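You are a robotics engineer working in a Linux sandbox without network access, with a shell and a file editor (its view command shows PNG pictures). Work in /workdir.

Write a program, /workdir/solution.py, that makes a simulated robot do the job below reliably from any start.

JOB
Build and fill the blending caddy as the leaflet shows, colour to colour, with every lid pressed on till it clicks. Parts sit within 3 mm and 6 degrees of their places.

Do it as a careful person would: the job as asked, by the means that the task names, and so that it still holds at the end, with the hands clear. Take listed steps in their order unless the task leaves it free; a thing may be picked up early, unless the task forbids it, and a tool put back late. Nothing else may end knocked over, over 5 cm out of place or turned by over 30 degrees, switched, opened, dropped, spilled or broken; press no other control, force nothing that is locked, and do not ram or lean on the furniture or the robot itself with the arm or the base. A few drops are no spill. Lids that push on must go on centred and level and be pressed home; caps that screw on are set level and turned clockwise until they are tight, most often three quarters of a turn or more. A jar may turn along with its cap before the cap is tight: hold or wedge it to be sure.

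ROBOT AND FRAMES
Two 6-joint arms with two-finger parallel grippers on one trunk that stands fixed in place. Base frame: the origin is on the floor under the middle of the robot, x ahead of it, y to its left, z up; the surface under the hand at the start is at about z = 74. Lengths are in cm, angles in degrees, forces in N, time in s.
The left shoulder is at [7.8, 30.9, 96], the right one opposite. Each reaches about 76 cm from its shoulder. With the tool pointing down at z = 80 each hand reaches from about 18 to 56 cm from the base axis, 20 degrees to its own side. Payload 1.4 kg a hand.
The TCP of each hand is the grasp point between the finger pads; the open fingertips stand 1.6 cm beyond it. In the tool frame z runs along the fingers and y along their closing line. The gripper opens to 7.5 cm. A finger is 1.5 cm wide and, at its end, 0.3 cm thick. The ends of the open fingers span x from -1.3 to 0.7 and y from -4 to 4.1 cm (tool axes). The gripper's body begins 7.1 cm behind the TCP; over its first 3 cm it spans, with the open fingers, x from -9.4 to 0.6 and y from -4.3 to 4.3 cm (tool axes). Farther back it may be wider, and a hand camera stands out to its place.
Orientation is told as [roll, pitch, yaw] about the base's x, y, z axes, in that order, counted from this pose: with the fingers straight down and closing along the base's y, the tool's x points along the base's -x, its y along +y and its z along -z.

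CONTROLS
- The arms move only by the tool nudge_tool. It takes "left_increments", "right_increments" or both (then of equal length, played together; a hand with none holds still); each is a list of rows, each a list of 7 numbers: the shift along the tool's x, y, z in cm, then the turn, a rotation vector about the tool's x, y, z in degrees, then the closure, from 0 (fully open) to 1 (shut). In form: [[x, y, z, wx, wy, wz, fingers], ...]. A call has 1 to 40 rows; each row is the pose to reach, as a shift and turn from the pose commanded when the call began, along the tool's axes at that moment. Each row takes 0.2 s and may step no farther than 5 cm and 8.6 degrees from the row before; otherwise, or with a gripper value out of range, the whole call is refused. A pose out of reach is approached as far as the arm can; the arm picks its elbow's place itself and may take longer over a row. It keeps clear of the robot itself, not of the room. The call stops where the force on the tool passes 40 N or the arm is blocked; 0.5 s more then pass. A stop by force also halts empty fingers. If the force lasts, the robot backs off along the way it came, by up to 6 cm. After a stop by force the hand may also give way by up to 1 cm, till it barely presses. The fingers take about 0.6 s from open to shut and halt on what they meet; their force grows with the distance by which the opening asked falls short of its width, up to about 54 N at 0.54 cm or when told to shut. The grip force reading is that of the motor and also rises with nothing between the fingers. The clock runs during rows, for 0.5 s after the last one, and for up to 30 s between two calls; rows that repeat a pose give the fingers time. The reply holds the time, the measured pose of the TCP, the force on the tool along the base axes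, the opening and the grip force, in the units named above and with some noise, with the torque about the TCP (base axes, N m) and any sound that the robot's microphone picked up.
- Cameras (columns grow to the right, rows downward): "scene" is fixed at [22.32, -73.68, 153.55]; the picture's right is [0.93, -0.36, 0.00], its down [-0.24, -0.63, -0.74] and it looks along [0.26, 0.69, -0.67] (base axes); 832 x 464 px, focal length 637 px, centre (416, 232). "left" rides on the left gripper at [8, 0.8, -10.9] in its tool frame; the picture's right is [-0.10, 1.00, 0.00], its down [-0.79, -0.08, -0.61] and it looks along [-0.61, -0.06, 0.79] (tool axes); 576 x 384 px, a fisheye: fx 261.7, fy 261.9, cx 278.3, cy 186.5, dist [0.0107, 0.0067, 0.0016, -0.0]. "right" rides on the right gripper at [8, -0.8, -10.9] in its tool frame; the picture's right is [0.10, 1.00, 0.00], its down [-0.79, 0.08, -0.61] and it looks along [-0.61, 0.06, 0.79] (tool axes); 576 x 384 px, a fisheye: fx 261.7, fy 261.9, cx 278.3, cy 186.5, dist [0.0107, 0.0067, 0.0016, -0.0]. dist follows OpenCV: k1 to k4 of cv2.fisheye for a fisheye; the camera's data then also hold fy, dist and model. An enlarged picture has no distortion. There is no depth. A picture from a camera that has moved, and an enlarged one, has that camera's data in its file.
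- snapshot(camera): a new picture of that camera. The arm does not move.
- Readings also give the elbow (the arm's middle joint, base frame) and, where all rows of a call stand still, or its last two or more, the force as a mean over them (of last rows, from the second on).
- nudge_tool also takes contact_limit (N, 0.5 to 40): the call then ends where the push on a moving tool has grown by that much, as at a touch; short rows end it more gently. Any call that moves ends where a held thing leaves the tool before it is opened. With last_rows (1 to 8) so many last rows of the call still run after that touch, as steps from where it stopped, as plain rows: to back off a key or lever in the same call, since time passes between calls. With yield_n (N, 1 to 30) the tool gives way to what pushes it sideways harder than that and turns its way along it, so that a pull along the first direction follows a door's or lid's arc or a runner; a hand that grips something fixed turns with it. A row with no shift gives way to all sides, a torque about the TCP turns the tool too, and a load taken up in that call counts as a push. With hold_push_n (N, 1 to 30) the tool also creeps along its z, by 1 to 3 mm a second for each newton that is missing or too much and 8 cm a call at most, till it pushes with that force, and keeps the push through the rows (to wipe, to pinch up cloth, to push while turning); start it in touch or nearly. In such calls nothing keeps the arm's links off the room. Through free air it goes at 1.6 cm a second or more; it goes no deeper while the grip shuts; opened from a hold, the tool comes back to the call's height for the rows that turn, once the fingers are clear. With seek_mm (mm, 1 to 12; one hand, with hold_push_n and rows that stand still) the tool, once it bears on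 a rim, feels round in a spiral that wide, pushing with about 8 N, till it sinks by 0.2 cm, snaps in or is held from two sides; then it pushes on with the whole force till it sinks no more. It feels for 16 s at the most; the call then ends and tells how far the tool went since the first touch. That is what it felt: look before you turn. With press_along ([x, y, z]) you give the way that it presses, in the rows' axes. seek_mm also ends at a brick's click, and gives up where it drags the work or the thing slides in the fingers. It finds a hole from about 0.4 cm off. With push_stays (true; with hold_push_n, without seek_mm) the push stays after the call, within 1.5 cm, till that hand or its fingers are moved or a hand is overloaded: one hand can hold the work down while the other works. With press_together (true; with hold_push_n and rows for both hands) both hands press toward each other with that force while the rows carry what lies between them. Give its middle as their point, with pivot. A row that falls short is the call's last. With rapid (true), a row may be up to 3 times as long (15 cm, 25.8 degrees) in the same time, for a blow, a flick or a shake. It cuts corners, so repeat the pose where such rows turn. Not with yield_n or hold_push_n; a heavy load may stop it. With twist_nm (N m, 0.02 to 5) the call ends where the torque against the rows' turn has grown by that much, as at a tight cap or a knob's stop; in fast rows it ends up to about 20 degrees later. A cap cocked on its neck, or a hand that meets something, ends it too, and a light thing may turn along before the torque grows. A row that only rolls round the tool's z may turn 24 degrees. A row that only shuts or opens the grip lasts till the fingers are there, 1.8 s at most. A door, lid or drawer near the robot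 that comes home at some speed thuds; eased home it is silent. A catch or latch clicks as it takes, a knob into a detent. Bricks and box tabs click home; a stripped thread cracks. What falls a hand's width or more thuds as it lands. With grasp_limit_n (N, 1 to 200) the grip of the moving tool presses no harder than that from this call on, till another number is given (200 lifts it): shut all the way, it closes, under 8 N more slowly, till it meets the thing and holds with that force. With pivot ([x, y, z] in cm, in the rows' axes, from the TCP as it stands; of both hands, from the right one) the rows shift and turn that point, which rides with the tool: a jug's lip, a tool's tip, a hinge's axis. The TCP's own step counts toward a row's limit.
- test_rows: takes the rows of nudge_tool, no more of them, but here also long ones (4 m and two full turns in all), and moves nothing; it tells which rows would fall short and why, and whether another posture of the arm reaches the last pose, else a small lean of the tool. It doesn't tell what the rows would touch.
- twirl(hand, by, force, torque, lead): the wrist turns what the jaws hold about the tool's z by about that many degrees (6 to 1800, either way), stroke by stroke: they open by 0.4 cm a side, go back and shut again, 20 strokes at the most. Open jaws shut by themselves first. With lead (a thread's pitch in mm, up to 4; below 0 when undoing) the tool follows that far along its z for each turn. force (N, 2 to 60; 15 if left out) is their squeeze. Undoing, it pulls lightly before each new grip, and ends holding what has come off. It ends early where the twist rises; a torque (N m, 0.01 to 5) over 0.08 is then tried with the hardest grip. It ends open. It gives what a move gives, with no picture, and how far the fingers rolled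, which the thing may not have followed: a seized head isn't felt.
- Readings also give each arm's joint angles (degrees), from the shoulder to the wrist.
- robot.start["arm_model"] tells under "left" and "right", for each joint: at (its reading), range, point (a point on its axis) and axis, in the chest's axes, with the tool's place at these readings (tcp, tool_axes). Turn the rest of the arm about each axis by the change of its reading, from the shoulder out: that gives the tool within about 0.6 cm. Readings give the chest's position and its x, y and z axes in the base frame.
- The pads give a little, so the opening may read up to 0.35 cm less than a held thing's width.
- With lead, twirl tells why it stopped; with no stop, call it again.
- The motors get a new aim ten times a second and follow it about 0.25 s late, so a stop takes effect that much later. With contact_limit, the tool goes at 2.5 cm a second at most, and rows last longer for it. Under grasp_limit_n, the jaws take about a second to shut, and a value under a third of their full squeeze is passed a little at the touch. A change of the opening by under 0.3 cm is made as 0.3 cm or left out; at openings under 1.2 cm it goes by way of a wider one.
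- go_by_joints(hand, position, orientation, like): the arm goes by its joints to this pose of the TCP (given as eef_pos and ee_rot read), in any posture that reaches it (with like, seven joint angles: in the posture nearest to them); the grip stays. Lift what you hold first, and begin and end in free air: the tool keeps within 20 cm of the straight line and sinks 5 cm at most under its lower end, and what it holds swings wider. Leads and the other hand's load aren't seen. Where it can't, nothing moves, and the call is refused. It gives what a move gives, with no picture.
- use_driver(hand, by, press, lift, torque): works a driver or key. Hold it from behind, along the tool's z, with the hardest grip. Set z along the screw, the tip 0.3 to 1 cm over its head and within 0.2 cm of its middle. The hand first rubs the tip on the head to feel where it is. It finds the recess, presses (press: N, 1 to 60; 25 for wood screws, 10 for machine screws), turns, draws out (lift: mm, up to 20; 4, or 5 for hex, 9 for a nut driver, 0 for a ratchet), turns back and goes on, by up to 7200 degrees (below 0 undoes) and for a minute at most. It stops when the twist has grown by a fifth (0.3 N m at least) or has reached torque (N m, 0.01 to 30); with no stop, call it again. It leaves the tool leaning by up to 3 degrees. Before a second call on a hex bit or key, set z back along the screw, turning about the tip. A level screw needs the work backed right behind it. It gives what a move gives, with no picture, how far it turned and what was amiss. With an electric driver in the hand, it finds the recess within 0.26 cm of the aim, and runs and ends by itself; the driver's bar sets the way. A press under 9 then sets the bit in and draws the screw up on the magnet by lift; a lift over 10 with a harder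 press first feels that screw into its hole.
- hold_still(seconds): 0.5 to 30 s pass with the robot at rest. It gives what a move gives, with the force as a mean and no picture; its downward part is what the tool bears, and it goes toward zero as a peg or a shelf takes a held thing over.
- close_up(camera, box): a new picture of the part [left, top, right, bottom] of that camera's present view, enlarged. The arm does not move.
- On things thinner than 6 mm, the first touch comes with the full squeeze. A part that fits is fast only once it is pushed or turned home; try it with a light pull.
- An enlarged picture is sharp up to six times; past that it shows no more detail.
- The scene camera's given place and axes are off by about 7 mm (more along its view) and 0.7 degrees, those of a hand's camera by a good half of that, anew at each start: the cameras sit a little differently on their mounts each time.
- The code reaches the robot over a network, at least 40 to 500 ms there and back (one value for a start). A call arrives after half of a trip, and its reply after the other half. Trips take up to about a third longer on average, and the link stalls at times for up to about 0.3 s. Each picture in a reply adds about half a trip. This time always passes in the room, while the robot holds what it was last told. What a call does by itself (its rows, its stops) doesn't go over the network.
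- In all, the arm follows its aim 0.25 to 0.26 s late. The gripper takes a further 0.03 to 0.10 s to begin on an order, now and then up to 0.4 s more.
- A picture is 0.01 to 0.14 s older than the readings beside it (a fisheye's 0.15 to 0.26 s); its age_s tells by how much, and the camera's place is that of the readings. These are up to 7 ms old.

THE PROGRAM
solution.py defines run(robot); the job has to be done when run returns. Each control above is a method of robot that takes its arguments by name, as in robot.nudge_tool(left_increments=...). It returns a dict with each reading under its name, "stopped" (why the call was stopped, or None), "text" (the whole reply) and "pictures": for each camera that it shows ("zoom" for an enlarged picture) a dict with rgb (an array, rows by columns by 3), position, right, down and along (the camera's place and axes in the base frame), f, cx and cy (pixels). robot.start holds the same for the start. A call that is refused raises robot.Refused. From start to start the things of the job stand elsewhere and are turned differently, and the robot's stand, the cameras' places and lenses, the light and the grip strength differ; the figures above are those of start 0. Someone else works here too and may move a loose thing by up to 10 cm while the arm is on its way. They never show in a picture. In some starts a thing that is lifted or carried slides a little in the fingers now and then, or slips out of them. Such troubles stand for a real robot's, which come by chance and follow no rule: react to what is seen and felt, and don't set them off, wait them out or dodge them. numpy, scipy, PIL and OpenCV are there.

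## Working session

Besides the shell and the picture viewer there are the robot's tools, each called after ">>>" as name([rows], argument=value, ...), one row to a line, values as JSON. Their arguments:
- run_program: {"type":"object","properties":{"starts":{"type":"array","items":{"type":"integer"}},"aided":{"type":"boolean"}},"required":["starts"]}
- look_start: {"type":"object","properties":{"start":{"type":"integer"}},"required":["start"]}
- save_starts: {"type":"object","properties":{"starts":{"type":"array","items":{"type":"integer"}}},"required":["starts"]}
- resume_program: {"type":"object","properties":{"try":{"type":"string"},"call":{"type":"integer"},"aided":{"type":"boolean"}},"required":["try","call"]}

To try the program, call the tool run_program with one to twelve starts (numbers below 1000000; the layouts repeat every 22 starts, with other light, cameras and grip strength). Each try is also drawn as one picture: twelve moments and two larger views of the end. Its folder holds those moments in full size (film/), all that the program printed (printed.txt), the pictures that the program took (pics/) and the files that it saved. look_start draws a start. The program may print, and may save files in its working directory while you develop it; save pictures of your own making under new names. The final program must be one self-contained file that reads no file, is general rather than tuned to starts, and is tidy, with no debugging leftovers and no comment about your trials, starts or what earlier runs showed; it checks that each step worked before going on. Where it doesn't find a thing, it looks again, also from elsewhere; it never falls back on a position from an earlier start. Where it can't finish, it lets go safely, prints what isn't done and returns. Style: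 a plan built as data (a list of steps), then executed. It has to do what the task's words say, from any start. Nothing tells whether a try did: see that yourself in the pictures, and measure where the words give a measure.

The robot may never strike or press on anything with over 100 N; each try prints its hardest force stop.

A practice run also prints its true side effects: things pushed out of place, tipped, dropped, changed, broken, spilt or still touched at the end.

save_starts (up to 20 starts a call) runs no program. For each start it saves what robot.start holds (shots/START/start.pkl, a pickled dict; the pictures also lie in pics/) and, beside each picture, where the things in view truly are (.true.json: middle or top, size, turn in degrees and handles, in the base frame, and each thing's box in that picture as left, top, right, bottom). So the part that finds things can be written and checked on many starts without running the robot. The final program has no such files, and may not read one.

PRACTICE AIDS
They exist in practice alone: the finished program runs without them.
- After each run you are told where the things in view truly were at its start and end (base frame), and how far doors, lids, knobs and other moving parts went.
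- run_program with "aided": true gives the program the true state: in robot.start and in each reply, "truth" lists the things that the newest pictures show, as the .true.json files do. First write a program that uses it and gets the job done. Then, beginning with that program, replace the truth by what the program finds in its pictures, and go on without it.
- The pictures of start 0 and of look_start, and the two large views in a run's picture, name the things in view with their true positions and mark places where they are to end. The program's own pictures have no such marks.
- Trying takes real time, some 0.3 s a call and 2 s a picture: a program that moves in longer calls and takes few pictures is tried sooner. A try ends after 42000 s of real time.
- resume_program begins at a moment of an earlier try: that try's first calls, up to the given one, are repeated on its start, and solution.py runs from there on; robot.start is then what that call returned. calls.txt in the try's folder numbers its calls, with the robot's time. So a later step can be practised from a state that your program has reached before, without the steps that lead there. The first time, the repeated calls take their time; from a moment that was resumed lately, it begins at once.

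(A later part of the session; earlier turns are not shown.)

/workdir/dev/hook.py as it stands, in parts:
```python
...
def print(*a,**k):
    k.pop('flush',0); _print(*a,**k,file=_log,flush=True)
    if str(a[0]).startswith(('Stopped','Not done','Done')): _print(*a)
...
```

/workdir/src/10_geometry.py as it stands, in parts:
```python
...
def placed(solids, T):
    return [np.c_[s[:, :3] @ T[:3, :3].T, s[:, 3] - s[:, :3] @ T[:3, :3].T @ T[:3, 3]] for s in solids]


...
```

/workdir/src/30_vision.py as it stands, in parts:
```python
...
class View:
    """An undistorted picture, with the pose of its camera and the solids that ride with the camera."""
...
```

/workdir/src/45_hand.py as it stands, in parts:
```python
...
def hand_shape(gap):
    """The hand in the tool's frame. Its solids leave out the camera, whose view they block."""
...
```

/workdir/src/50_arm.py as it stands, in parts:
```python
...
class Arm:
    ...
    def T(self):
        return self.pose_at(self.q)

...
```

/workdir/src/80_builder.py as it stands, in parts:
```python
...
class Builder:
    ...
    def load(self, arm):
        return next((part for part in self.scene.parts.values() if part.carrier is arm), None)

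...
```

```bash
cd /workdir; cat src/60_scene.py src/70_planner.py
```

```text
# ---------------------------------------------------------------- the table

CELL = 0.5
GRID = np.stack(np.meshgrid(np.arange(14, 72, CELL), np.arange(-62, 62, CELL), 0.0, indexing="ij"), -1)[:, :, 0]


def cell_of(points):
    return np.clip(np.rint((points[..., :2] - GRID[0, 0, :2]) / CELL), 0, np.array(GRID.shape[:2]) - 1).astype(int)


def footprint(points, margin=0.0):
    """The cells of the map that lie under these points' hull or within a margin of it."""
    mask = np.ones(GRID.shape[:2], np.uint8)
    cv2.fillConvexPoly(mask, cv2.convexHull(cell_of(points)[:, ::-1].astype(np.int32)), 0)
    return cv2.distanceTransform(mask, cv2.DIST_L2, 5) * CELL <= margin


def depth_in(mask):
    """For each cell, how far it lies inside the mask (below zero: outside)."""
    inner, outer = (cv2.distanceTransform(m.astype(np.uint8), cv2.DIST_L2, 5) for m in (mask, ~mask))
    return (inner - outer + np.where(mask, -0.5, 0.5)) * CELL


def vote(views, height, test):
    """The cells whose colour at this height passes the test in most of the views that show them."""
    points, yes, total = GRID + Z * height, 0, 0
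    for view in views:
        steep = unit(view.eye - points)[..., 2] > 0.5
        seen = steep & view.shows(points.reshape(-1, 3)).reshape(steep.shape)
        yes, total = yes + seen * test(view.colours(points)), total + seen
    return yes > 0.45 * np.maximum(total, 1)


def slab(points, margin, top):
    """The smallest level box round these points, as a shape and its pose."""
    centre, size, angle = cv2.minAreaRect(points[:, :2].astype(np.float32))
    size = np.r_[np.add(size, 2 * margin), top - TABLE]
    return box(size, (0, 0, -size[2] / 2)), flat(*centre, top, rad(angle))


class Scene:
    """What is known of the things on the table."""

    def __init__(self):
        self.base = Part("base", None, base_shape(), np.eye(4))
        self.parts = {part.name: part for part in kit()}
        self.trays, self.rack = [], []
        self.bare = self.table = np.ones(GRID.shape[:2], bool)

    def chart(self, views):
        """Finds the trays, the bare table round the base, and so the table's extent."""
        mat = depth_in(vote(views, MAT, lambda hsv: likeness(hsv, "mat") > 0.5)) > 0.7
        count, labels = cv2.connectedComponents((depth_in(mat) > -4).astype(np.uint8))
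        mats = [GRID[mat & (labels == k)] for k in range(1, count)]
        self.trays = [slab(cells, 1.3, MAT) for cells in mats if len(cells) * CELL ** 2 > 60]
        plain = vote(views, TABLE, lambda hsv: (hsv[..., 1] < 0.13) & (hsv[..., 2] > 0.36))
        plain |= footprint(apply(self.base.T, self.base.shape.points), 1.0)
        labels = cv2.connectedComponents((depth_in(plain) > 1).astype(np.uint8))[1]
        self.bare = depth_in(labels == labels[tuple(cell_of(self.base.T[:3, 3]))]) > -1.2
        trays = [apply(T, shape.points) for shape, T in self.trays]
        self.table = footprint(np.vstack([GRID[self.bare], *trays]), 0.0)
        for points in trays:
            self.bare &= ~footprint(points)

    def loose(self, without=()):
        return [part for part in self.parts.values()
                if part.carrier is None and part.local is not None and part not in without]

    def seat_of(self, part):
        """A part's seat in the base's frame, moved along with the part that is to bear it."""
        support = self.parts.get(part.support)
        if support is None or support.carrier is not self.base:
            return part.seat
        return levelled(support.local, 0) @ inv(levelled(support.seat, 0)) @ part.seat

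    def caddy(self, without=()):
        """The base and what has been set on it, as one shape."""
        parts = [part for part in self.parts.values() if part.carrier is self.base and part not in without]
        return joined([(self.base.shape, np.eye(4))] + [(part.shape, part.local) for part in parts])

    def ground(self):
        """What fingertips may come very close to."""
        base = [(self.base.shape, self.base.T)] if self.base.local is not None else []
        return joined([(TABLETOP, np.eye(4))] + base + self.trays + self.rack)

    def things(self, without=()):
        """The parts that are in no hand."""
        parts = self.loose(without)
        parts += [part for part in self.parts.values() if part.carrier is self.base and part not in without]
        return joined([(TABLETOP, shift(-9 * Z))] + [(part.shape, part.T) for part in parts])

    def blockers(self, without=()):
        """The solids that may hide a part from a camera."""
        return self.things(without).solids[1:] + [solid for shape, T in self.rack for solid in placed(shape.solids, T)]

    def taken(self, points, without=()):
        """Which of these points are in or just over another known thing."""
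        solids = self.blockers(without)
        return np.min([outside(points, solid) for solid in solids] or [np.full(len(points), 9)], axis=0) < 0.25

    def lying(self, part, T):
        """The ways in which a small part seen at T may lie: flat, or leaning on the edge of a tray."""
        for shape, tray in self.trays:
            local, half = apply(inv(tray), T[:3, 3])[:2], shape.points[:, :2].max(0)
            out = local - np.clip(local, 1 - half, half - 1)
            if norm(out) < 3.5:
                leaning = turned(levelled(T, TABLE + 0.65), np.cross(Z, unit(tray[:3, :2] @ out)) * rad(20), T[:3, 3])
                return [levelled(T, MAT)] + [leaning] * int(norm(out) > 0) + [levelled(T, TABLE)] * int(norm(out) > 2)
        return [levelled(T, TABLE)]

    def guesses(self, part, views):
        """The merit, view and pose of each fit of a part that is worth a closer look."""
        rest, small = shift(Z * part.kind.foot), part.kind in (CUBE, LID)
        spots = GRID[self.table]
        spots = spots[~self.taken(spots + apply(rest, part.shape.vertices[0].mean(0)), [part])]
        solids, fits = self.blockers([part]), []
        for view in views:
            for T in candidates(view, part.shape, rest, spots, 2 if part.kind is RAIL else 4, solids):
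                for guess in self.lying(part, T) if small else [T]:
                    found = fit(view, part.shape, guess, spread(0.4, 0.3, 5 if small else 1.5, 7), solids)
                    if found.good(0.4, 20):
                        fits.append((found.merit - 0.005 * norm(view.eye - T[:3, 3]), view, found.T))
        return fits

    def spot(self, parts, views):
        """Gives each of these parts the likeliest place that no other part has."""
        ranked = []
        for part in parts:
            part.put(None)
        for part in parts:
            fits = self.guesses(part, views)
            for merit, view, T in fits:
                backing = [m for m, other, U in fits if other is not view and norm(U[:2, 3] - T[:2, 3]) < 1.8]
                ranked.append((merit + 0.4 * max(backing + [0.2]), part, T))
        for _, part, T in sorted(ranked, key=lambda entry: -entry[0]):
            if part.local is None and not self.taken(apply(T, part.shape.vertices[0].mean(0))[None])[0]:
                part.put(T)

    def spot_all(self, views):
        blenders = [part for part in self.parts.values() if part.kind is BLENDER]
        self.spot([self.parts["rail"]] + blenders, views)
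        heads = np.array([part.T[:3, 3] for part in blenders if part.local is not None])
        if len(heads) > 2:
            along = np.linalg.svd(heads[:, :2] - heads[:, :2].mean(0))[2][0]
            top = np.median(heads[:, 2]) + HANDLE
            self.rack = [(box((25, 4.4, 7), -3.5 * Z), flat(*heads[:, :2].mean(0), top, math.atan2(*along[::-1])))]
        self.spot([part for part in self.parts.values() if part.kind in (CUBE, LID, UPRIGHT)], views)


TABLETOP = box((200, 200, 10), (0, 0, TABLE - 5))


# ---------------------------------------------------------------- planning

@dataclass
class Grip:
    """A way to take a thing: the tool's pose in the thing's frame, and the gap before and after closing."""
    arm: Arm
    G: np.ndarray
    width: float
    opening: float
    cost: float


def turns_of(kind):
    return [pose(rot(Z * 2 * math.pi * k / kind.turns)) for k in range(kind.turns)]


def nearest_turn(kind, T, like):
    """Of the poses that look the same as T, the one that is nearest to another."""
    return min((T @ turn for turn in turns_of(kind)), key=lambda U: norm(between(U, like)[3:]))


def backed(T, part_T, distance):
    """The tool's pose drawn back along a part's own vertical."""
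    return shift(part_T[:3, 2] * distance) @ T


class Planner:
    """Judges poses and paths of a hand among the things that are there."""

    def __init__(self, scene, without=()):
        self.scene, self.ground, self.things = scene, scene.ground(), scene.things(without)

    @staticmethod
    def reaches(arm, q, gap):
        tool = chain(arm.root, q)[0]
        return slack(q) > rad(3) and clearance(apply(tool, hand_shape(gap).points), TRUNK) > 0.3

    def strain(self, arm, T, gap, lift):
        """How awkward it is to stand at T with this opening and to rise from there."""
        postures = [arm.joints(T), arm.joints(raised(T, lift))]
        if not all(self.reaches(arm, q, gap) for q in postures):
            return math.inf
        hand = hand_shape(gap)
        clear = min(room(self.ground, hand, T) + 0.4, room(self.things, hand, T) + 0.3)
        if clear < 0.3:
            return math.inf
        return (0.4 * (rad(12) / min(map(slack, postures))) ** 2 + (0.45 / clear) ** 3
                + 0.2 * postures[0][5] ** 2 + (tilt_of(T @ pose(DOWN)) / rad(25)) ** 2)

    def grips(self, arm, part):
        """For each way to hold a part, the easiest way to take it so."""
        lift = 3.5 + HANDLE * (part.kind is BLENDER)
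        for (yaw, width, tips, bite), pitch in itertools.product(part.kind.pinches, rad(np.arange(-60, 61, 5))):
            best = Grip(arm, None, width, 0, math.inf)
            for turn, higher in itertools.product(turns_of(part.kind), (0, 0.25)):
                G = turn @ pinch(Z * (tips + higher), yaw, pitch, bite - higher)
                for spare in (1.4, 0.9, 0.6) if 4 * higher < best.cost else ():
                    cost = self.strain(arm, part.T @ G, round(width + spare, 1), lift) + 0.4 / spare + 4 * higher
                    if cost < best.cost:
                        best = Grip(arm, G, width, width + spare, cost)
            if best.G is not None:
                yield best

    def setting(self, arm, part, G, width):
        """The easiest way round in which a part held by G goes to its seat, and what it costs."""
        seats = [self.scene.seat_of(part) @ turn for turn in turns_of(part.kind)]
        lift = 0.25 * (part.kind is CUBE)
        costs = [self.strain(arm, raised(self.scene.base.T @ seat, lift) @ G, round(width + 0.5, 1), part.kind.entry + 2)
                 for seat in seats]
        return min(costs), seats[int(np.argmin(costs))]

    def best_grip(self, arms, part):
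        options = [(grip.cost + self.setting(arm, part, grip.G, grip.width)[0], grip)
                   for arm in arms for grip in self.grips(arm, part)]
        cost, grip = min(options, key=lambda option: option[0], default=(math.inf, None))
        if cost == math.inf:
            raise Trouble(f"there is no way to take the {part.name} to its place")
        return grip

    def way(self, arm, goal, load=None):
        """The postures of the lowest clear way to a goal posture."""
        gap = round(max(arm.gap, OPEN * (1 - arm.closure)), 1)
        moving = joined([(hand_shape(gap), np.eye(4))] + ([(load.shape, load.local)] if load else []))
        fixed = joined([(self.ground, np.eye(4)), (self.things, np.eye(4))])

        def over(q, height):
            T, out = arm.pose_at(q), rot(Z * q[0]) @ X
            tries = (arm.joints(shift(out * k + Z * max(0, height - T[2, 3])) @ T) for k in sorted(range(-12, 9), key=abs))
            return next((p for p in tries if self.reaches(arm, p, gap)), q)

        def clear(q):
            return room(fixed, moving, arm.pose_at(q)) if self.reaches(arm, q, gap) else -1

        ends = [room(fixed, moving, arm.pose_at(q)) for q in (arm.q, goal)]
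        lowest = min(arm.T[2, 3], arm.pose_at(goal)[2, 3])
        for rise, roundabout in itertools.product((0, 1.5, 3, 5, 7.5, 10, 13, 17, 22), (0, 1)):
            way = [arm.q, over(arm.q, lowest + rise), over(goal, lowest + rise), goal]
            if roundabout:
                middle = arm.pose_at((way[1] + way[2]) / 2)
                way.insert(2, over(arm.joints(shift((5, 0, 0)) @ middle), lowest + rise))
            samples = [q for a, b in zip(way, way[1:]) for q in arm.ramp(a, b, 1.5) if norm(b - a) > 1e-3]
            needs = [min(1.5, *[0.8 * end + 0.4 * norm(between(arm.pose_at(q), arm.pose_at(p))[:2]) - 0.1
                                for end, p in zip(ends, (arm.q, goal))]) for q in samples]
            if all(clear(q) > need for q, need in zip(samples, needs)):
                return [b for a, b in zip(way, way[1:]) if norm(b - a) > 1e-3] or [goal]
        raise Trouble("there is no clear way for the arm")


def way_for_base(scene, roots, heading):
    """Poses along which to slide the base, keeping about its heading, until each arm reaches its share with ease."""
    free = scene.bare & (GRID[..., 0] > 20)
    for part in scene.loose():
        free &= ~footprint(apply(part.T, part.shape.points), 0.5)
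    depth = depth_in(free)
    rim = np.vstack([np.linspace(a, b, 14) for a, b, _ in Shape().sides((0, 0, 0), np.array((25.2, 13)))])
    shares = (np.array([(x, POCKET_ROW, 0) for x in (-2 * PITCH, 2 * PITCH)]),
              np.array([(x, SLOT_ROW, 0) for x in (-SLOT_X, SLOT_X)]))
    start = np.r_[scene.base.T[:2, 3], yaw_of(scene.base.T)]

    def lay(points, places):
        c, s = np.cos(places[..., 2:]), np.sin(places[..., 2:])
        return np.stack([places[..., :1] + c * points[:, 0] - s * points[:, 1],
                         places[..., 1:2] + s * points[:, 0] + c * points[:, 1]], -1)

    def along(moves, count):
        t = np.linspace(0, 1, count + 1)[1:, None]
        return start + np.concatenate([moves[:, None, :3] * t, moves[:, None, :3] + moves[:, None, 3:] * t], 1)

    def cost(moves):
        places = along(moves, 8)
        cells = cell_of(lay(rim, places))
        squeezed = np.maximum(0, np.linspace(0.2, 2, 16) - depth[cells[..., 0], cells[..., 1]].min(2))
        total = 30 * (squeezed ** 2).sum(1) + 0.5 * norm(moves.reshape(-1, 2, 3) * (1, 1, 25), axis=2).sum(1)
        total += 20 * np.maximum(0, deg(np.abs(wrap(places[:, -1, 2] - heading))) - 20)
        for points, root in zip(shares, roots):
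            points = lay(points, places[:, -1])
            total += (np.maximum(0, norm(points - root[:2], axis=2) - 45) ** 2).sum(1)
            total += (np.maximum(0, 28 - points[..., 0]) ** 2).sum(1)
        return total

    random, sigma = np.random.default_rng(0), np.array([8, 4, 0.15] * 2)
    moves = np.vstack([np.zeros(6), random.normal((-6, 0, 0) * 2, sigma, (2500, 6))])
    for size in (0.4, 0.2, 0.1, 0.05):
        best = moves[np.argsort(cost(moves))[:20]]
        moves = np.vstack([best, np.repeat(best, 40, 0) + size * sigma * random.normal(size=(800, 6))])
    if cost(np.zeros((1, 6)))[0] < 1.3 * cost(best[:1])[0] + 40:
        return []
    return [flat(x, y, BASE_TOP, yaw) for x, y, yaw in along(best[:1], 6)[0]]
```

```bash
cd /workdir; cat src/80_builder.py src/90_plan.py
```

```text
# ---------------------------------------------------------------- doing the job

LOOKOUTS = rad([[25, 8, 84, 85, 0, 0], [10, 28, 65, 75, 0, 0], [-16, 28, 65, 75, 0, 0], [-42, 28, 65, 75, 0, 0],
                [-32, 10, 84, 83, 0, 0]])
WIDE_BOX, FINGER_BOX = (110, 0, 446, 260), (180, 90, 376, 286)


class Lost(Trouble):
    """A thing is not where it was last seen."""

    def __init__(self, part):
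        super().__init__(f"the {part.name} is not where it was")
        self.part = part


def in_jaws(tool, T, slide, swing):
    """The spread of a held part's pose: it may slide between the fingers and swing about their closing line."""
    R, lever = tool[:3, :3], T[:3, 3] - apply(tool, Z)
    axes = np.block([[R, np.cross(R.T, lever).T], [np.zeros((3, 3)), R]])
    return axes * (slide, 0.08, slide, rad(1), rad(swing), rad(1))


class Builder:
    """The steps of the job."""

    def __init__(self, robot):
        self.arms = [Arm(robot, side) for side in ("left", "right")]
        self.scene = Scene()
        self.base = self.scene.base

    def load(self, arm):
        return next((part for part in self.scene.parts.values() if part.carrier is arm), None)

    def park(self, arm):
        if norm(arm.aim - arm.posture(REST)) > 0.1:
            arm.swing(Planner(self.scene).way(arm, arm.posture(REST), self.load(arm)))

    def travel(self, arm, q):
        self.park(self.arms[arm is self.arms[0]])
        load = self.load(arm)
        arm.swing(Planner(self.scene).way(arm, q, load), pace=2.5 if load else 3.5, rest=3)

    # ------------------------------------------------------------ looking

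    def find_fingers(self, arm):
        """Measures how the camera sits on the hand."""
        view = arm.enlarge(FINGER_BOX)
        view.T, view.eye, view.covers = view.held_at, view.held_at[:3, 3], []
        return fit(view, fingers_shape(view.gap), np.eye(4), spread(0.4, 0.4, 0.25, 0.25))

    def find_base(self, view):
        spots, solids = GRID.reshape(-1, 3), self.scene.blockers()
        fits = [fit(view, self.base.shape, T, spread(0.8, 1.5, 3, 4), solids)
                for T in candidates(view, self.base.shape, shift(Z * BASE_TOP), spots, 2)]
        return max(fits, key=lambda found: found.count, default=Fit(None))

    def calibrate(self, views):
        """Finds the offsets of the joints that make all views agree on one level base."""
        records = []
        for arm, view in views:
            found = self.find_base(arm.place(view))
            if found.good(0.75, 150):
                doubt = 4 * np.linalg.inv(found.information + 1e-6 * np.eye(6)) + spread(0.1, 0.1, 0.25, 0.25) ** 2
                records.append((arm, view, inv(view.T) @ found.T, np.linalg.cholesky(np.linalg.inv(doubt)).T))
                self.base.put(found.T)
        if len({arm.side for arm, *_ in records}) < 2:
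            raise Trouble("the base was not seen from both hands")

        def misses(x):
            self.arms[0].offsets, self.arms[1].offsets = x[:6], x[6:12]
            self.base.put(flat(x[12], x[13], BASE_TOP, x[14]))
            return np.concatenate([x[:12] / rad(2)] + [
                weight @ between(arm.pose_at(view.q) @ arm.mount @ view.held_at @ seen, self.base.T)
                for arm, view, seen, weight in records])

        first = np.r_[np.zeros(12), self.base.T[:2, 3], yaw_of(self.base.T)]
        misses(least_squares(misses, first, loss="soft_l1", f_scale=2).x)

    def survey(self):
        views = []
        for arm in self.arms:
            arm.swing([arm.posture(REST)])
        for arm in self.arms:
            fingers = []
            for q in LOOKOUTS:
                arm.swing([arm.posture(q)], rest=3)
                views.append((arm, arm.enlarge(WIDE_BOX)))
                fingers += [self.find_fingers(arm)] if q[0] < 0 else []
            best = max(fingers, key=lambda found: found.share)
            if not best.good():
                raise Trouble(f"the {arm.side} hand's fingers are not seen clearly")
            arm.mount = inv(best.T)
            arm.swing([arm.posture(REST)])
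        self.calibrate(views)
        views = [arm.place(view) for arm, view in views]
        self.scene.chart(views)
        self.scene.spot_all(views)

    def see_caddy(self, view, first, without=()):
        """Fits the caddy to a view: the first from this side, or one that follows it."""
        guess = levelled(self.base.T, BASE_TOP) if first else self.base.T
        sigma = spread(0.6, 0.4, 1, 1.5) if first else spread(0.15, 0.15, 0.4, 0.4)
        others = [part for part in (*map(self.load, self.arms), *without) if part]
        found = fit(view, self.scene.caddy(without), guess, sigma,
                    [solid for part in others for solid in placed(part.shape.solids, part.T)])
        if not found.good(0.6, 40):
            raise Lost(self.base)
        self.base.put(found.T)

    def see_held(self, view, part, solids=()):
        tool = part.carrier.T
        for slide, swing in ((0.15, 2), (0.5, 12)):
            found = fit(view, part.shape, part.T, in_jaws(tool, part.T, slide, swing), solids)
            if found.good(0.7, 20):
                return part.put(found.T, part.carrier)
        raise Trouble(f"the {part.name} is not seen in the hand")

    def see_loose(self, view, part):
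        """Fits a loose part to a near view; says whether it is there."""
        small, solids = part.kind in (CUBE, LID), self.scene.blockers([part])
        sigma = spread(0.5, 0.3, 4 if small else 1.2, 2 if part.kind is RAIL else 6)
        best = fit(view, part.shape, part.T, sigma, solids)
        if not best.good(0.85):
            near = GRID[norm(GRID[..., :2] - part.T[:2, 3], axis=2) < 3]
            for T in [part.T] + candidates(view, part.shape, shift(Z * part.kind.foot), near, 1, solids):
                for guess in self.scene.lying(part, T) if small else [T]:
                    best = max(best, fit(view, part.shape, guess, 1.5 * sigma, solids), key=lambda found: found.merit)
        if best.good():
            best = fit(view, part.shape, best.T, 0.5 * sigma, solids, search=False)
            part.put(best.T)
        return best.good()

    # ------------------------------------------------------------ the base

    def draw_base(self):
        heading = yaw_of(self.base.T)
        for _ in range(4):
            way = way_for_base(self.scene, [arm.root for arm in self.arms], heading)
            if not way:
                return
            try:
                self.drag(way)
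            except Trouble as trouble:
                print(f"Sliding the base: {trouble}.")

    def drag(self, way):
        """Pinches the base in two of its pockets, takes some of its weight and slides it along."""
        planner, options = Planner(self.scene), []
        for arm, x, yaw, pitch in itertools.product(self.arms, (-PITCH, 0, PITCH), (1, -1), range(-30, 31, 10)):
            G = pinch(np.array((x, POCKET_ROW, -0.5)), yaw * math.pi / 2, rad(pitch), 0.5)
            strains = [planner.strain(arm, raised(T @ G, 1), 7.0, 2) for T in [self.base.T] + way[1::2]]
            count = int(np.isfinite(np.cumsum(strains)).sum())
            if count > 1:
                options.append((np.mean(strains[:count]) + abs(x) - 5 * count, arm, G, 2 * count - 2))
        if not options:
            raise Trouble("no hand reaches the base")
        _, arm, G, count = min(options, key=lambda option: option[0])
        arm.open_to(7.0)
        self.travel(arm, arm.joints(raised(self.base.T @ G, 3)))
        self.see_caddy(arm.look(apply(self.base.T, self.base.shape.points)), True)
        arm.glide(raised(self.base.T @ G, 0.9))
        arm.settle(raised(self.base.T @ G, 0.9), Z, 0.15)
        arm.glide(self.base.T @ G, 0.4)
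        arm.settle(self.base.T @ G, Z, 0.1, 1)
        arm.grip(2 * PITCH - 3.43, 54)
        start = arm.T
        hold = inv(levelled(self.base.T, BASE_TOP)) @ start
        try:
            for T in [levelled(self.base.T, BASE_TOP)] * 2 + way[:count] + way[count - 1:count]:
                height = min(arm.T[2, 3] + 0.03 * (arm.force[2] + 4.5), start[2, 3] + 0.3)
                arm.glide(raised(T @ hold, height - start[2, 3]), 0.5, 1)
            arm.glide(arm.T, lead=0)
        finally:
            self.base.put(levelled(arm.T @ inv(hold), BASE_TOP))
            arm.open_to(6.2)
            arm.glide(raised(arm.T, 3.5), lead=0)
        self.see_caddy(arm.look(apply(self.base.T, self.base.shape.points)), True)

    # ------------------------------------------------------------ the parts

    def pick(self, part):
        scene, kind = self.scene, part.kind
        hover = part.shape.points[:, 2].max() - kind.pinches[0][2] + 1.2
        for _ in range(3):
            grip = Planner(scene, [part]).best_grip(self.arms, part)
            arm = grip.arm
            arm.open_to(grip.opening)
            self.travel(arm, arm.joints(backed(part.T @ grip.G, part.T, hover)))
            before = part.T
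            view = arm.look(apply(part.T, corners(np.ptp(part.shape.points, axis=0) + 4, part.shape.points.mean(0))))
            if not self.see_loose(view, part):
                raise Lost(part)
            part.put(nearest_turn(kind, part.T, before))
            if norm(between(before, part.T) * (1, 1, 1, 8, 8, 8)) < 1.5:
                break
        T = part.T @ grip.G
        arm.glide(backed(T, part.T, hover - 0.7))
        arm.settle(backed(T, part.T, hover - 0.7), Z, 0.12)
        arm.glide(T, 0.5, contact_limit=10)
        arm.settle(T, Z, 0.07, 2)
        arm.grip(grip.width, kind.squeeze)
        part.local, part.carrier = inv(grip.G), arm
        arm.glide(backed(arm.T, part.T, 1.6 + HANDLE * (kind is BLENDER)), 0.6)
        self.see_held(arm.look(apply(part.T, part.shape.points)), part, scene.blockers())

    def line_up(self, part, seat, first):
        """Measures the held part and its place in one picture."""
        arm, goal = part.carrier, self.base.T @ seat
        around = apply(goal, corners((7, 7, 0), Z * part.kind.entry))
        view = arm.look(np.vstack([apply(part.T, part.shape.points), around]))
        self.see_held(view, part, placed(self.scene.caddy().solids, self.base.T))
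        self.see_caddy(view, first)

    def insert(self, part):
        arm, kind = part.carrier, part.kind
        cost, seat = Planner(self.scene).setting(arm, part, inv(part.local), arm.gap)
        if cost == math.inf:
            raise Trouble(f"the {part.name} cannot be set in as it is held")

        def above(height):
            return raised(self.base.T @ seat, height) @ inv(part.local)

        self.travel(arm, arm.joints(above(kind.entry + 1.8)))
        self.line_up(part, seat, True)
        arm.glide(above(kind.entry + 0.45))
        arm.settle(above(kind.entry + 0.45), part.local[:3, 3], 0.1)
        self.line_up(part, seat, False)
        for attempt in range(8):
            arm.glide(above(kind.entry + 0.2), lead=1 if attempt == 0 else 0)
            arm.settle(above(kind.entry + 0.2), part.local[:3, 3], 0.04, 5)
            height = self.lower(part, above)
            self.line_up(part, seat, False)
            if height < 0.55 * kind.entry:
                break
        else:
            raise Trouble(f"the {part.name} does not go in")
        part.put(self.base.T @ seat, self.base)
        arm.open_to(arm.gap + 0.7)
        arm.glide(raised(arm.T, 3.2), lead=0)
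        self.inspect(arm, part)

    def lower(self, part, above):
        """Lowers a held part until something bears it; gives the height above its seat at which that is."""
        arm, rest = part.carrier, part.carrier.force[2]
        for _ in range(20):
            height = between(above(0), arm.T)[2]
            if arm.force[2] - rest > 4.5:
                break
            step = 0.2 if height > part.kind.entry - 0.4 else np.clip(0.5 * height, 0.2, 0.8)
            arm.glide(above(height - step), 0.4, 3)
        return height

    def inspect(self, arm, part):
        """Measures how a part sits on the caddy."""
        view = arm.look(apply(part.T, corners(np.ptp(part.shape.points, axis=0) + 7, part.shape.points.mean(0))))
        self.see_caddy(view, False, [part])
        solids = placed(self.scene.caddy([part]).solids, self.base.T)
        found = fit(view, part.shape, part.T, spread(0.12, 0.25, 3, 2), solids)
        miss = between(part.T, found.T)
        if found.good():
            part.put(nearest_turn(part.kind, found.T, self.base.T @ part.seat), self.base)
        return found, miss

    def press(self, part):
        """Presses a lid on with the shut fingers until it clicks."""
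        planner = Planner(self.scene, [part])
        options = []
        for arm, yaw, pitch in itertools.product(self.arms, range(0, 360, 30), range(0, 31, 10)):
            G = pinch(Z * 1.1, rad(yaw), rad(pitch), 0)
            options.append((planner.strain(arm, raised(part.T @ G, 0.7), 0.0, 2) + 0.5 * norm(arm.joints(part.T @ G) - arm.q), arm, G))
        _, arm, G = min(options, key=lambda option: option[0])
        arm.open_to(0)
        self.travel(arm, arm.joints(raised(part.T @ G, 2.5)))
        self.inspect(arm, part)
        arm.glide(raised(part.T @ G, 0.7))
        arm.settle(raised(part.T @ G, 0.7), 1.6 * Z, 0.08)
        rest, arm.heard = arm.force[2], ""
        for _ in range(8):
            if arm.force[2] - rest > 3:
                break
            arm.glide(raised(part.T @ G, between(part.T @ G, arm.T)[2] - 0.2))
        print("   touch", between(part.T @ G, arm.T), arm.force)
        for _ in range(6):
            if "snap" in arm.heard or arm.force[2] - rest > 30:
                break
            arm.play([arm.aim + arm.lead_for(-Z * 6) * t for t in (0.5, 1, 1, 1, 1)])
        arm.glide(raised(arm.T, 2.5), lead=0)
        self.inspect(arm, part)

    def fit_in(self, name):
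        part = self.scene.parts[name]
        self.pick(part)
        self.insert(part)
        if part.kind is LID:
            self.press(part)


# ---------------------------------------------------------------- the plan

@dataclass(frozen=True)
class Step:
    words: str
    action: object
    arguments: tuple = ()


PLAN = [
    Step("find the parts", Builder.survey),
    Step("draw the base within reach", Builder.draw_base),
    *[Step(f"set the {colour} ink cube in its pocket", Builder.fit_in, (f"{colour} cube",)) for colour in COLOURS],
    *[Step(f"press the {colour} lid on", Builder.fit_in, (f"{colour} lid",)) for colour in COLOURS],
    *[Step(f"stand the {nth} upright in its slot", Builder.fit_in, (f"{nth} upright",)) for nth in ("first", "second")],
    Step("lay the rail on the uprights", Builder.fit_in, ("rail",)),
    *[Step(f"hang the {colour} blender in the rail", Builder.fit_in, (f"{colour} blender",)) for colour in COLOURS],
]


def run(robot):
    builder = Builder(robot)
    for done, step in enumerate(PLAN):
        try:
            step.action(builder, *step.arguments)
        except Trouble as trouble:
            print(f"Stopped: {trouble}. Not done: " + "; ".join(left.words for left in PLAN[done:]))
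            break
```

```bash
cd /workdir; cat dev/hook.py dev/lib.py dev/ed.py dev/vs.py
```

```text
# ================= development hook =================
import pickle, time, os, traceback
np.set_printoptions(precision=2,suppress=True,linewidth=200)
_log=open('log.txt','w'); _print=print
def print(*a,**k):
    k.pop('flush',0); _print(*a,**k,file=_log,flush=True)
    if str(a[0]).startswith(('Stopped','Not done','Done')): _print(*a)
class D: n=0; fits=[]; truth=None; B=None; t0=time.time(); views=[]; keep=True
def mm(s): return '[%s|%s]'%(' '.join('%.1f'%(10*x) for x in s[:3]),' '.join('%.1f'%deg(x) for x in s[3:]))
_fit=fit
def fit(view,shape,guess,sigma,solids=(),search=True):
    f=_fit(view,shape,guess,sigma,solids,search); view.last=(shape,f,solids); return f
def _draw(view):
    im=np.clip(255*(np.maximum(view.image,0)/max(0.5,np.percentile(view.image,99)))**0.75,0,255).astype('u1')[:,:,::-1].copy()
    for shape,f,solids in view.shown:
        idx,P,px,*_=visible_edges(view,shape,f.T,solids); hit=dict(zip(f.debug[0],f.debug[4])) if hasattr(f,'debug') else {}
        for i,p in zip(idx,px): cv2.circle(im,(int(p[0]*8),int(p[1]*8)),8,(0,255,0) if hit.get(i,0)>0.5 else (0,0,255),-1,cv2.LINE_AA,3)
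    cv2.imwrite('v%03d.jpg'%view.n,im,[1,88])
_enl=Arm.enlarge
def enlarge(self,box):
    rb=self.robot; box_=box
    class R:
        def close_up(s,**k):
            r=rb.close_up(**k); D.truth=r.get('truth'); D.pic=r['pictures']['zoom']; return r
    self.robot=R()
    try: v=_enl(self,box)
    finally: self.robot=rb
    D.n+=1; v.n=D.n; v.shown=[]; v.side=self.side
    if D.keep:
        p=dict(D.pic); p['rgb']=cv2.imencode('.jpg',p['rgb'],[1,97])[1]
        pickle.dump(dict(pic=p,side=self.side,white=self.white,T=v.T,tool=self.T,q=v.q,gap=v.gap,truth=D.truth,state=_state()),open('v%03d.pkl'%D.n,'wb'))
    return v
def _state():
    B=D.B; return dict(base=B.base.local,parts={k:(p.local,getattr(p.carrier,'side',None) or (p.carrier and 'base')) for k,p in B.scene.parts.items()},
        trays=[(s.vertices,T) for s,T in B.scene.trays],rack=[(s.vertices,T) for s,T in B.scene.rack],arms={a.side:(a.offsets,a.mount,a.root) for a in B.arms})
Arm.enlarge=enlarge
def _see(name):
    old=getattr(Builder,name)
    def new(self,view,*a,**k):
        p=self.base if name=='see_caddy' else a[0]; T0=p.T
        try: return old(self,view,*a,**k)
        finally:
            if hasattr(view,'last'):
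                view.shown.append(view.last); _draw(view); f=view.last[1]; s=between(T0,f.T)
                if name=='see_held' and p.carrier is not None: R=p.carrier.T[:3,:3]; s=np.r_[R.T@s[:3],R.T@s[3:]]
                print(f'    v{view.n} {name[4:]} {f.share:.2f}/{f.count:.0f} {mm(s)}')
    setattr(Builder,name,new)
for _n in('see_caddy','see_held','see_loose'): _see(_n)
def true_rel(part):
    if not D.truth: return ''
    w=part.name.split(); nm='tool rail' if w[0]=='rail' else 'wooden upright' if w[1]=='upright' else w[0]+' '+{'cube':'ink cube','lid':'lid','blender':'mini blender'}[w[1]]
    b=[t for t in D.truth if t['name']=='caddy base']; c=[t for t in D.truth if t['name']==nm]
    if not b or not c: return ''
    B=flat(*b[0]['centre'][:2],76,rad(b[0]['yaw'])); o=[]
    for t in c: o.append((apply(inv(B),t['centre'])-part.seat[:3,3]-Z*t['size'][2]/2,t))
    d,t=min(o,key=lambda e:norm(e[0])); return f" TRUE {10*d} yaw {(t['yaw']-b[0]['yaw']+45)%90-45:.0f} tilt {t['tilt']}"
_lu=Builder.line_up
def line_up(self,part,seat,first):
    _lu(self,part,seat,first); print('   line',mm(between(seat,inv(self.base.T)@part.T)),true_rel(part))
Builder.line_up=line_up
_ins=Builder.inspect
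def inspect(self,arm,part):
    r=_ins(self,arm,part); print('   inspect',f'{r[0].share:.2f}/{r[0].count:.0f}',mm(r[1]),true_rel(part)); return r
Builder.inspect=inspect
_play=Arm.play
def play(self,path,**o):
    try: _play(self,path,**o)
    except Trouble as e: print('   !play',e); raise
    finally:
        extra=[l for l in self.reply['text'].split('\n') if l.startswith('heard')]
        if extra: print('   heard',extra)
        if D.verbose and D.verbose(): print('      .',len(path),self.T[:3,3],'lead',deg(self.aim-self.q).round(1),'F',self.force.round(1),'gap',self.gap)
Arm.play=play
def _in(*names):
    import sys; f=sys._getframe()
    while f:
        if f.f_code.co_name in names: return True
        f=f.f_back
D.verbose=None
def _step(name):
    old=getattr(Builder,name)
    def new(self,*a,**k):
        D.B=self; print(f'{name} {getattr(a[0],"name","") if a else ""} t={max(x.reply["t"] for x in self.arms):.0f} real={time.time()-D.t0:.0f}',flush=True); return old(self,*a,**k)
    setattr(Builder,name,new)
for _n in('survey','drag','pick','insert','press'): _step(_n)
_bg=Planner.best_grip
def best_grip(self,*a,**k):
    g=_bg(self,*a,**k); print(f'   grip {g.arm.side} pitch {-deg(tilt_of(g.G@pose(DOWN)))*np.sign(g.G[2,0]):.0f} width {g.width} open {g.opening:.1f} cost {g.cost:.1f} at',a[1].T[:3,3],'tilt %.0f'%deg(tilt_of(a[1].T))); return g
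Planner.best_grip=best_grip
_init=Builder.__init__
def init(self,robot): D.B=self; _init(self,robot)
Builder.__init__=init
import glob,pickle,sys,json,time
for _f in sorted(glob.glob('/workdir/src/[0-9]*.py')): exec(compile(open(_f).read(),_f,'exec'))
np.set_printoptions(precision=3,suppress=True,linewidth=180)
def draw(view,fits,solids=()):
    im=np.clip(255*(np.maximum(view.image,0)/max(0.5,np.percentile(view.image,99)))**0.75,0,255).astype('u1')[:,:,::-1].copy()
    for shape,f in fits:
        idx,P,px,*_=visible_edges(view,shape,f.T,solids)
        hit=dict(zip(f.debug[0],f.debug[4])) if hasattr(f,'debug') else {}
        for i,p in zip(idx,px): cv2.circle(im,(int(p[0]*8),int(p[1]*8)),8,(0,255,0) if hit.get(i,0)>0.5 else (0,0,255),-1,cv2.LINE_AA,3)
    return im
def sheet(ims,n,name='/workdir/dev/t.png',k=1.0):
    ims=[cv2.resize(i,None,fx=k,fy=k,interpolation=cv2.INTER_AREA) for i in ims]
    h=max(i.shape[0] for i in ims); w=max(i.shape[1] for i in ims); M=np.zeros((h*((len(ims)+n-1)//n),w*n,3),'u1')
    for j,i in enumerate(ims): M[j//n*h:j//n*h+i.shape[0],j%n*w:j%n*w+i.shape[1]]=i
    cv2.imwrite(name,M)
def label(im,t): cv2.putText(im,t,(5,22),0,.7,(0,255,255),2); return im
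def sub(f,a,b):
    f=f if '/' in f else __import__('glob').glob(f'/workdir/src/{f}*')[0]
    s=open(f).read(); assert s.count(a)==1,(f,s.count(a),a); open(f,'w').write(s.replace(a,b))
def cut(f,a,b,new):
    f=f if '/' in f else __import__('glob').glob(f'/workdir/src/{f}*')[0]
    s=open(f).read(); assert s.count(a)==1,(f,s.count(a),a); i=s.index(a); j=s.index(b,i+1) if b else len(s); open(f,'w').write(s[:i]+new+s[j:])
import sys,glob,cv2,numpy as np
from lib import sheet,label
d=sorted(glob.glob(f'/workdir/runs/{sys.argv[1]}*'))[-1]; ns=[int(x) for x in sys.argv[2:]]
ims=[]
for n in ns:
    im=cv2.imread(f'{d}/v{n:03d}.jpg')
    if im is None:
        import pickle; im=cv2.imdecode(pickle.load(open(f'{d}/v{n:03d}.pkl','rb'))['pic']['rgb'],1)[:,:,::-1].copy()
    ims.append(label(im,str(n)))
k=min(len(ims),4 if len(ims)>6 or len(ims)==4 else 3); sheet(ims,k,k=min(1,1500/576/k))
```

View /workdir/start0/pics/000_scene.png

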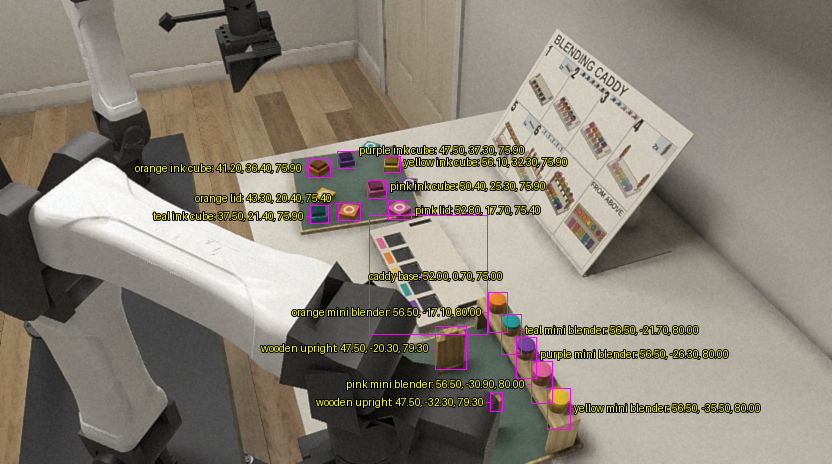

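```bash
cd /workdir/dev; tail -30 ../runs/017_start9/log.txt; python vs.py 017_start9 37 38
```

```text
   grip right pitch -0 width 4.19 open 5.6 cost 0.8 at [ 39.12 -34.86  75.62] tilt 1
    v31 loose 0.99/337 [-0.3 -0.4 0.8|0.1 0.4 -0.1]
    v32 held 0.93/217 [-0.9 -0.2 -0.7|-0.2 -0.1 0.1]
insert rail t=246 real=334
    v33 held 0.89/213 [1.0 0.5 -0.3|0.4 0.0 -0.1]
    v33 caddy 1.00/300 [-2.2 -0.4 0.4|-0.6 -0.3 -0.1]
   line [-2.2 0.3 30.9|-0.3 0.2 0.8]  TRUE [-1.85  0.08 30.  ] yaw 1 tilt 1
    v34 held 0.93/219 [-0.2 0.2 -0.1|0.3 0.1 0.1]
    v34 caddy 1.00/298 [1.0 -0.2 0.6|0.1 -0.1 0.0]
   line [0.6 -0.8 15.2|0.4 -0.1 -0.3]  TRUE [ 1.12 -1.02 15.  ] yaw -1 tilt 1
      . 4 [38.47 -4.25 85.38] lead [ 0.   0.4 -0.5  0.  -0.1  0.3] F [ 0.7  0.6 -0.1] gap 4.14
      . 4 [38.58 -4.1  85.27] lead [ 0.   0.2 -0.1 -0.5 -0.1  0.3] F [-2.3 -1.7 -0.8] gap 4.14
      . 4 [38.61 -4.04 84.95] lead [ 0.   0.2 -0.4 -0.1 -0.   0.3] F [ 0.8  0.7 -0.3] gap 4.14
      . 4 [38.68 -4.04 84.85] lead [-0.   0.3 -0.2 -0.1 -0.   0.2] F [-1.6 -1.1 -0.4] gap 4.14
      . 4 [38.54 -4.08 84.64] lead [-0.1  0.4 -0.4 -0.1 -0.   0.3] F [ 0.5  0.  -0.7] gap 4.14
      . 4 [38.63 -4.13 84.38] lead [-0.   0.4 -0.3 -0.2  0.   0.3] F [-1.4 -1.  -0.2] gap 4.14
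      . 4 [38.66 -4.03 84.28] lead [-0.1  0.3  0.1 -0.5 -0.   0.2] F [-0.3 -0.2  0.3] gap 4.14
      . 4 [38.57 -4.09 84.09] lead [-0.1  0.4 -0.  -0.5  0.   0.2] F [-0.1  0.4  1.1] gap 4.14
      . 4 [38.52 -4.12 83.97] lead [-0.1  0.4  0.1 -0.9  0.1  0.2] F [-0.1 -0.1  3.1] gap 4.14
      . 4 [38.58 -4.14 83.92] lead [-0.1  0.4  0.5 -1.5  0.1  0.2] F [-1.5 -1.7  7. ] gap 4.14
    v35 held 0.93/225 [0.5 -0.0 -0.1|0.2 0.1 -0.0]
    v35 caddy 0.99/324 [-0.0 -0.6 -1.8|0.1 0.1 -0.1]
   line [0.9 -0.2 1.1|0.3 -0.2 0.1]  TRUE [ 1.15 -0.02 -0.  ] yaw 0 tilt 1
    v36 caddy 0.96/376 [-0.2 0.4 2.1|0.1 -0.1 0.0]
   inspect 0.95/328 [-0.4 0.4 0.6|0.4 0.3 0.1]  TRUE [ 1.15 -0.02 -0.  ] yaw 0 tilt 0
pick pink blender t=289 real=393
   grip right pitch 20 width 2.45 open 3.9 cost 1.9 at [ 53.83 -44.88  76.22] tilt 1
    v37 loose 0.78/81 [-0.8 0.2 1.0|-1.2 -0.4 30.3]
    v38 held 0.57/92 [-1.0 -0.7 2.0|0.7 -0.6 -0.2]
Stopped: the pink blender is not seen in the hand. Not done: hang the pink blender in the rail; hang the purple blender in the rail
```

View /workdir/dev/t.png

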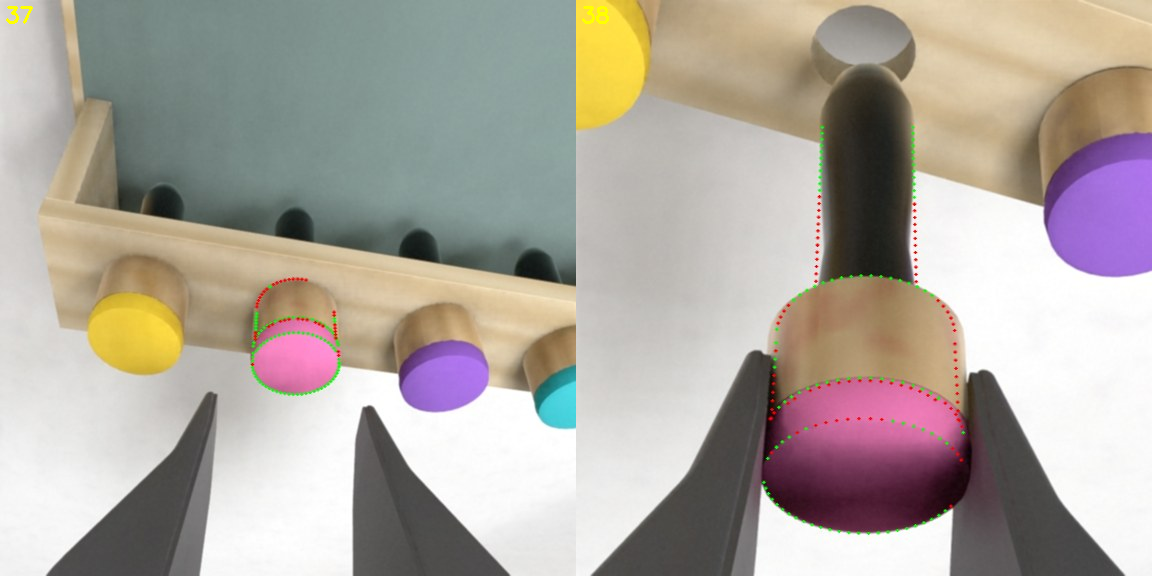

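```bash
cd /workdir/dev; cat >> lib.py <<'EOF'
def load_view(d,n):
    d=sorted(glob.glob(f'/workdir/runs/{d}*'))[-1]
    r=pickle.load(open(f'{d}/v{n:03d}.pkl','rb')); p=dict(r['pic']); p['rgb']=cv2.imdecode(p['rgb'],1)
    v=View(p,r['white']); v.T=r['T']; v.eye=v.T[:3,3]; v.covers=placed(hand_shape(round(r['gap'],1)).solids,r['tool']); v.rec=r; v.raw=p['rgb']
    return v
EOF
cat > b1.py <<'EOF'
from lib import *
v=load_view('017_start9',38); r=v.rec
print([t for t in r['truth'] if 'blender' in t['name'] or 'rack' in t['name']]); print(r['gap'], v.f)
L=r['state']['parts']['pink blender']; print(L)
im=np.clip(255*(v.raw/255.)**0.6,0,255).astype('u1')[:,:,::-1]
cv2.imwrite('t.png',cv2.resize(im[0:576,150:430],None,fx=2.2,fy=2.2,interpolation=cv2.INTER_CUBIC))
EOF
python b1.py
```

```text
[{'name': 'pink mini blender', 'centre': [54.8, -43.9, 86.3], 'size': [2.7, 2.7, 7.5], 'yaw': -108.0, 'tilt': 1, 'foot_top_z': [82.5, 90.0]}, {'name': 'orange mini blender', 'centre': [59.3, -31.0, 80.0], 'size': [2.7, 2.7, 7.5], 'yaw': -109.0, 'tilt': 0, 'foot_top_z': [76.3, 83.8]}, {'name': 'yellow mini blender', 'centre': [53.4, -48.4, 80.0], 'size': [2.7, 2.7, 7.5], 'yaw': -109.0, 'tilt': 0, 'foot_top_z': [76.3, 83.8]}, {'name': 'teal mini blender', 'centre': [57.9, -35.3, 80.0], 'size': [2.7, 2.7, 7.5], 'yaw': -109.0, 'tilt': 0, 'foot_top_z': [76.3, 83.8]}, {'name': 'purple mini blender', 'centre': [56.4, -39.7, 80.0], 'size': [2.7, 2.7, 7.5], 'yaw': -109.0, 'tilt': 0, 'foot_top_z': [76.3, 83.8]}]
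2.54 1155.6
(array([[-0.664,  0.664, -0.342,  2.325],
       [ 0.707,  0.707,  0.   ,  0.   ],
       [ 0.242, -0.242, -0.94 ,  6.95 ],
       [ 0.   ,  0.   ,  0.   ,  1.   ]]), 'right')
```

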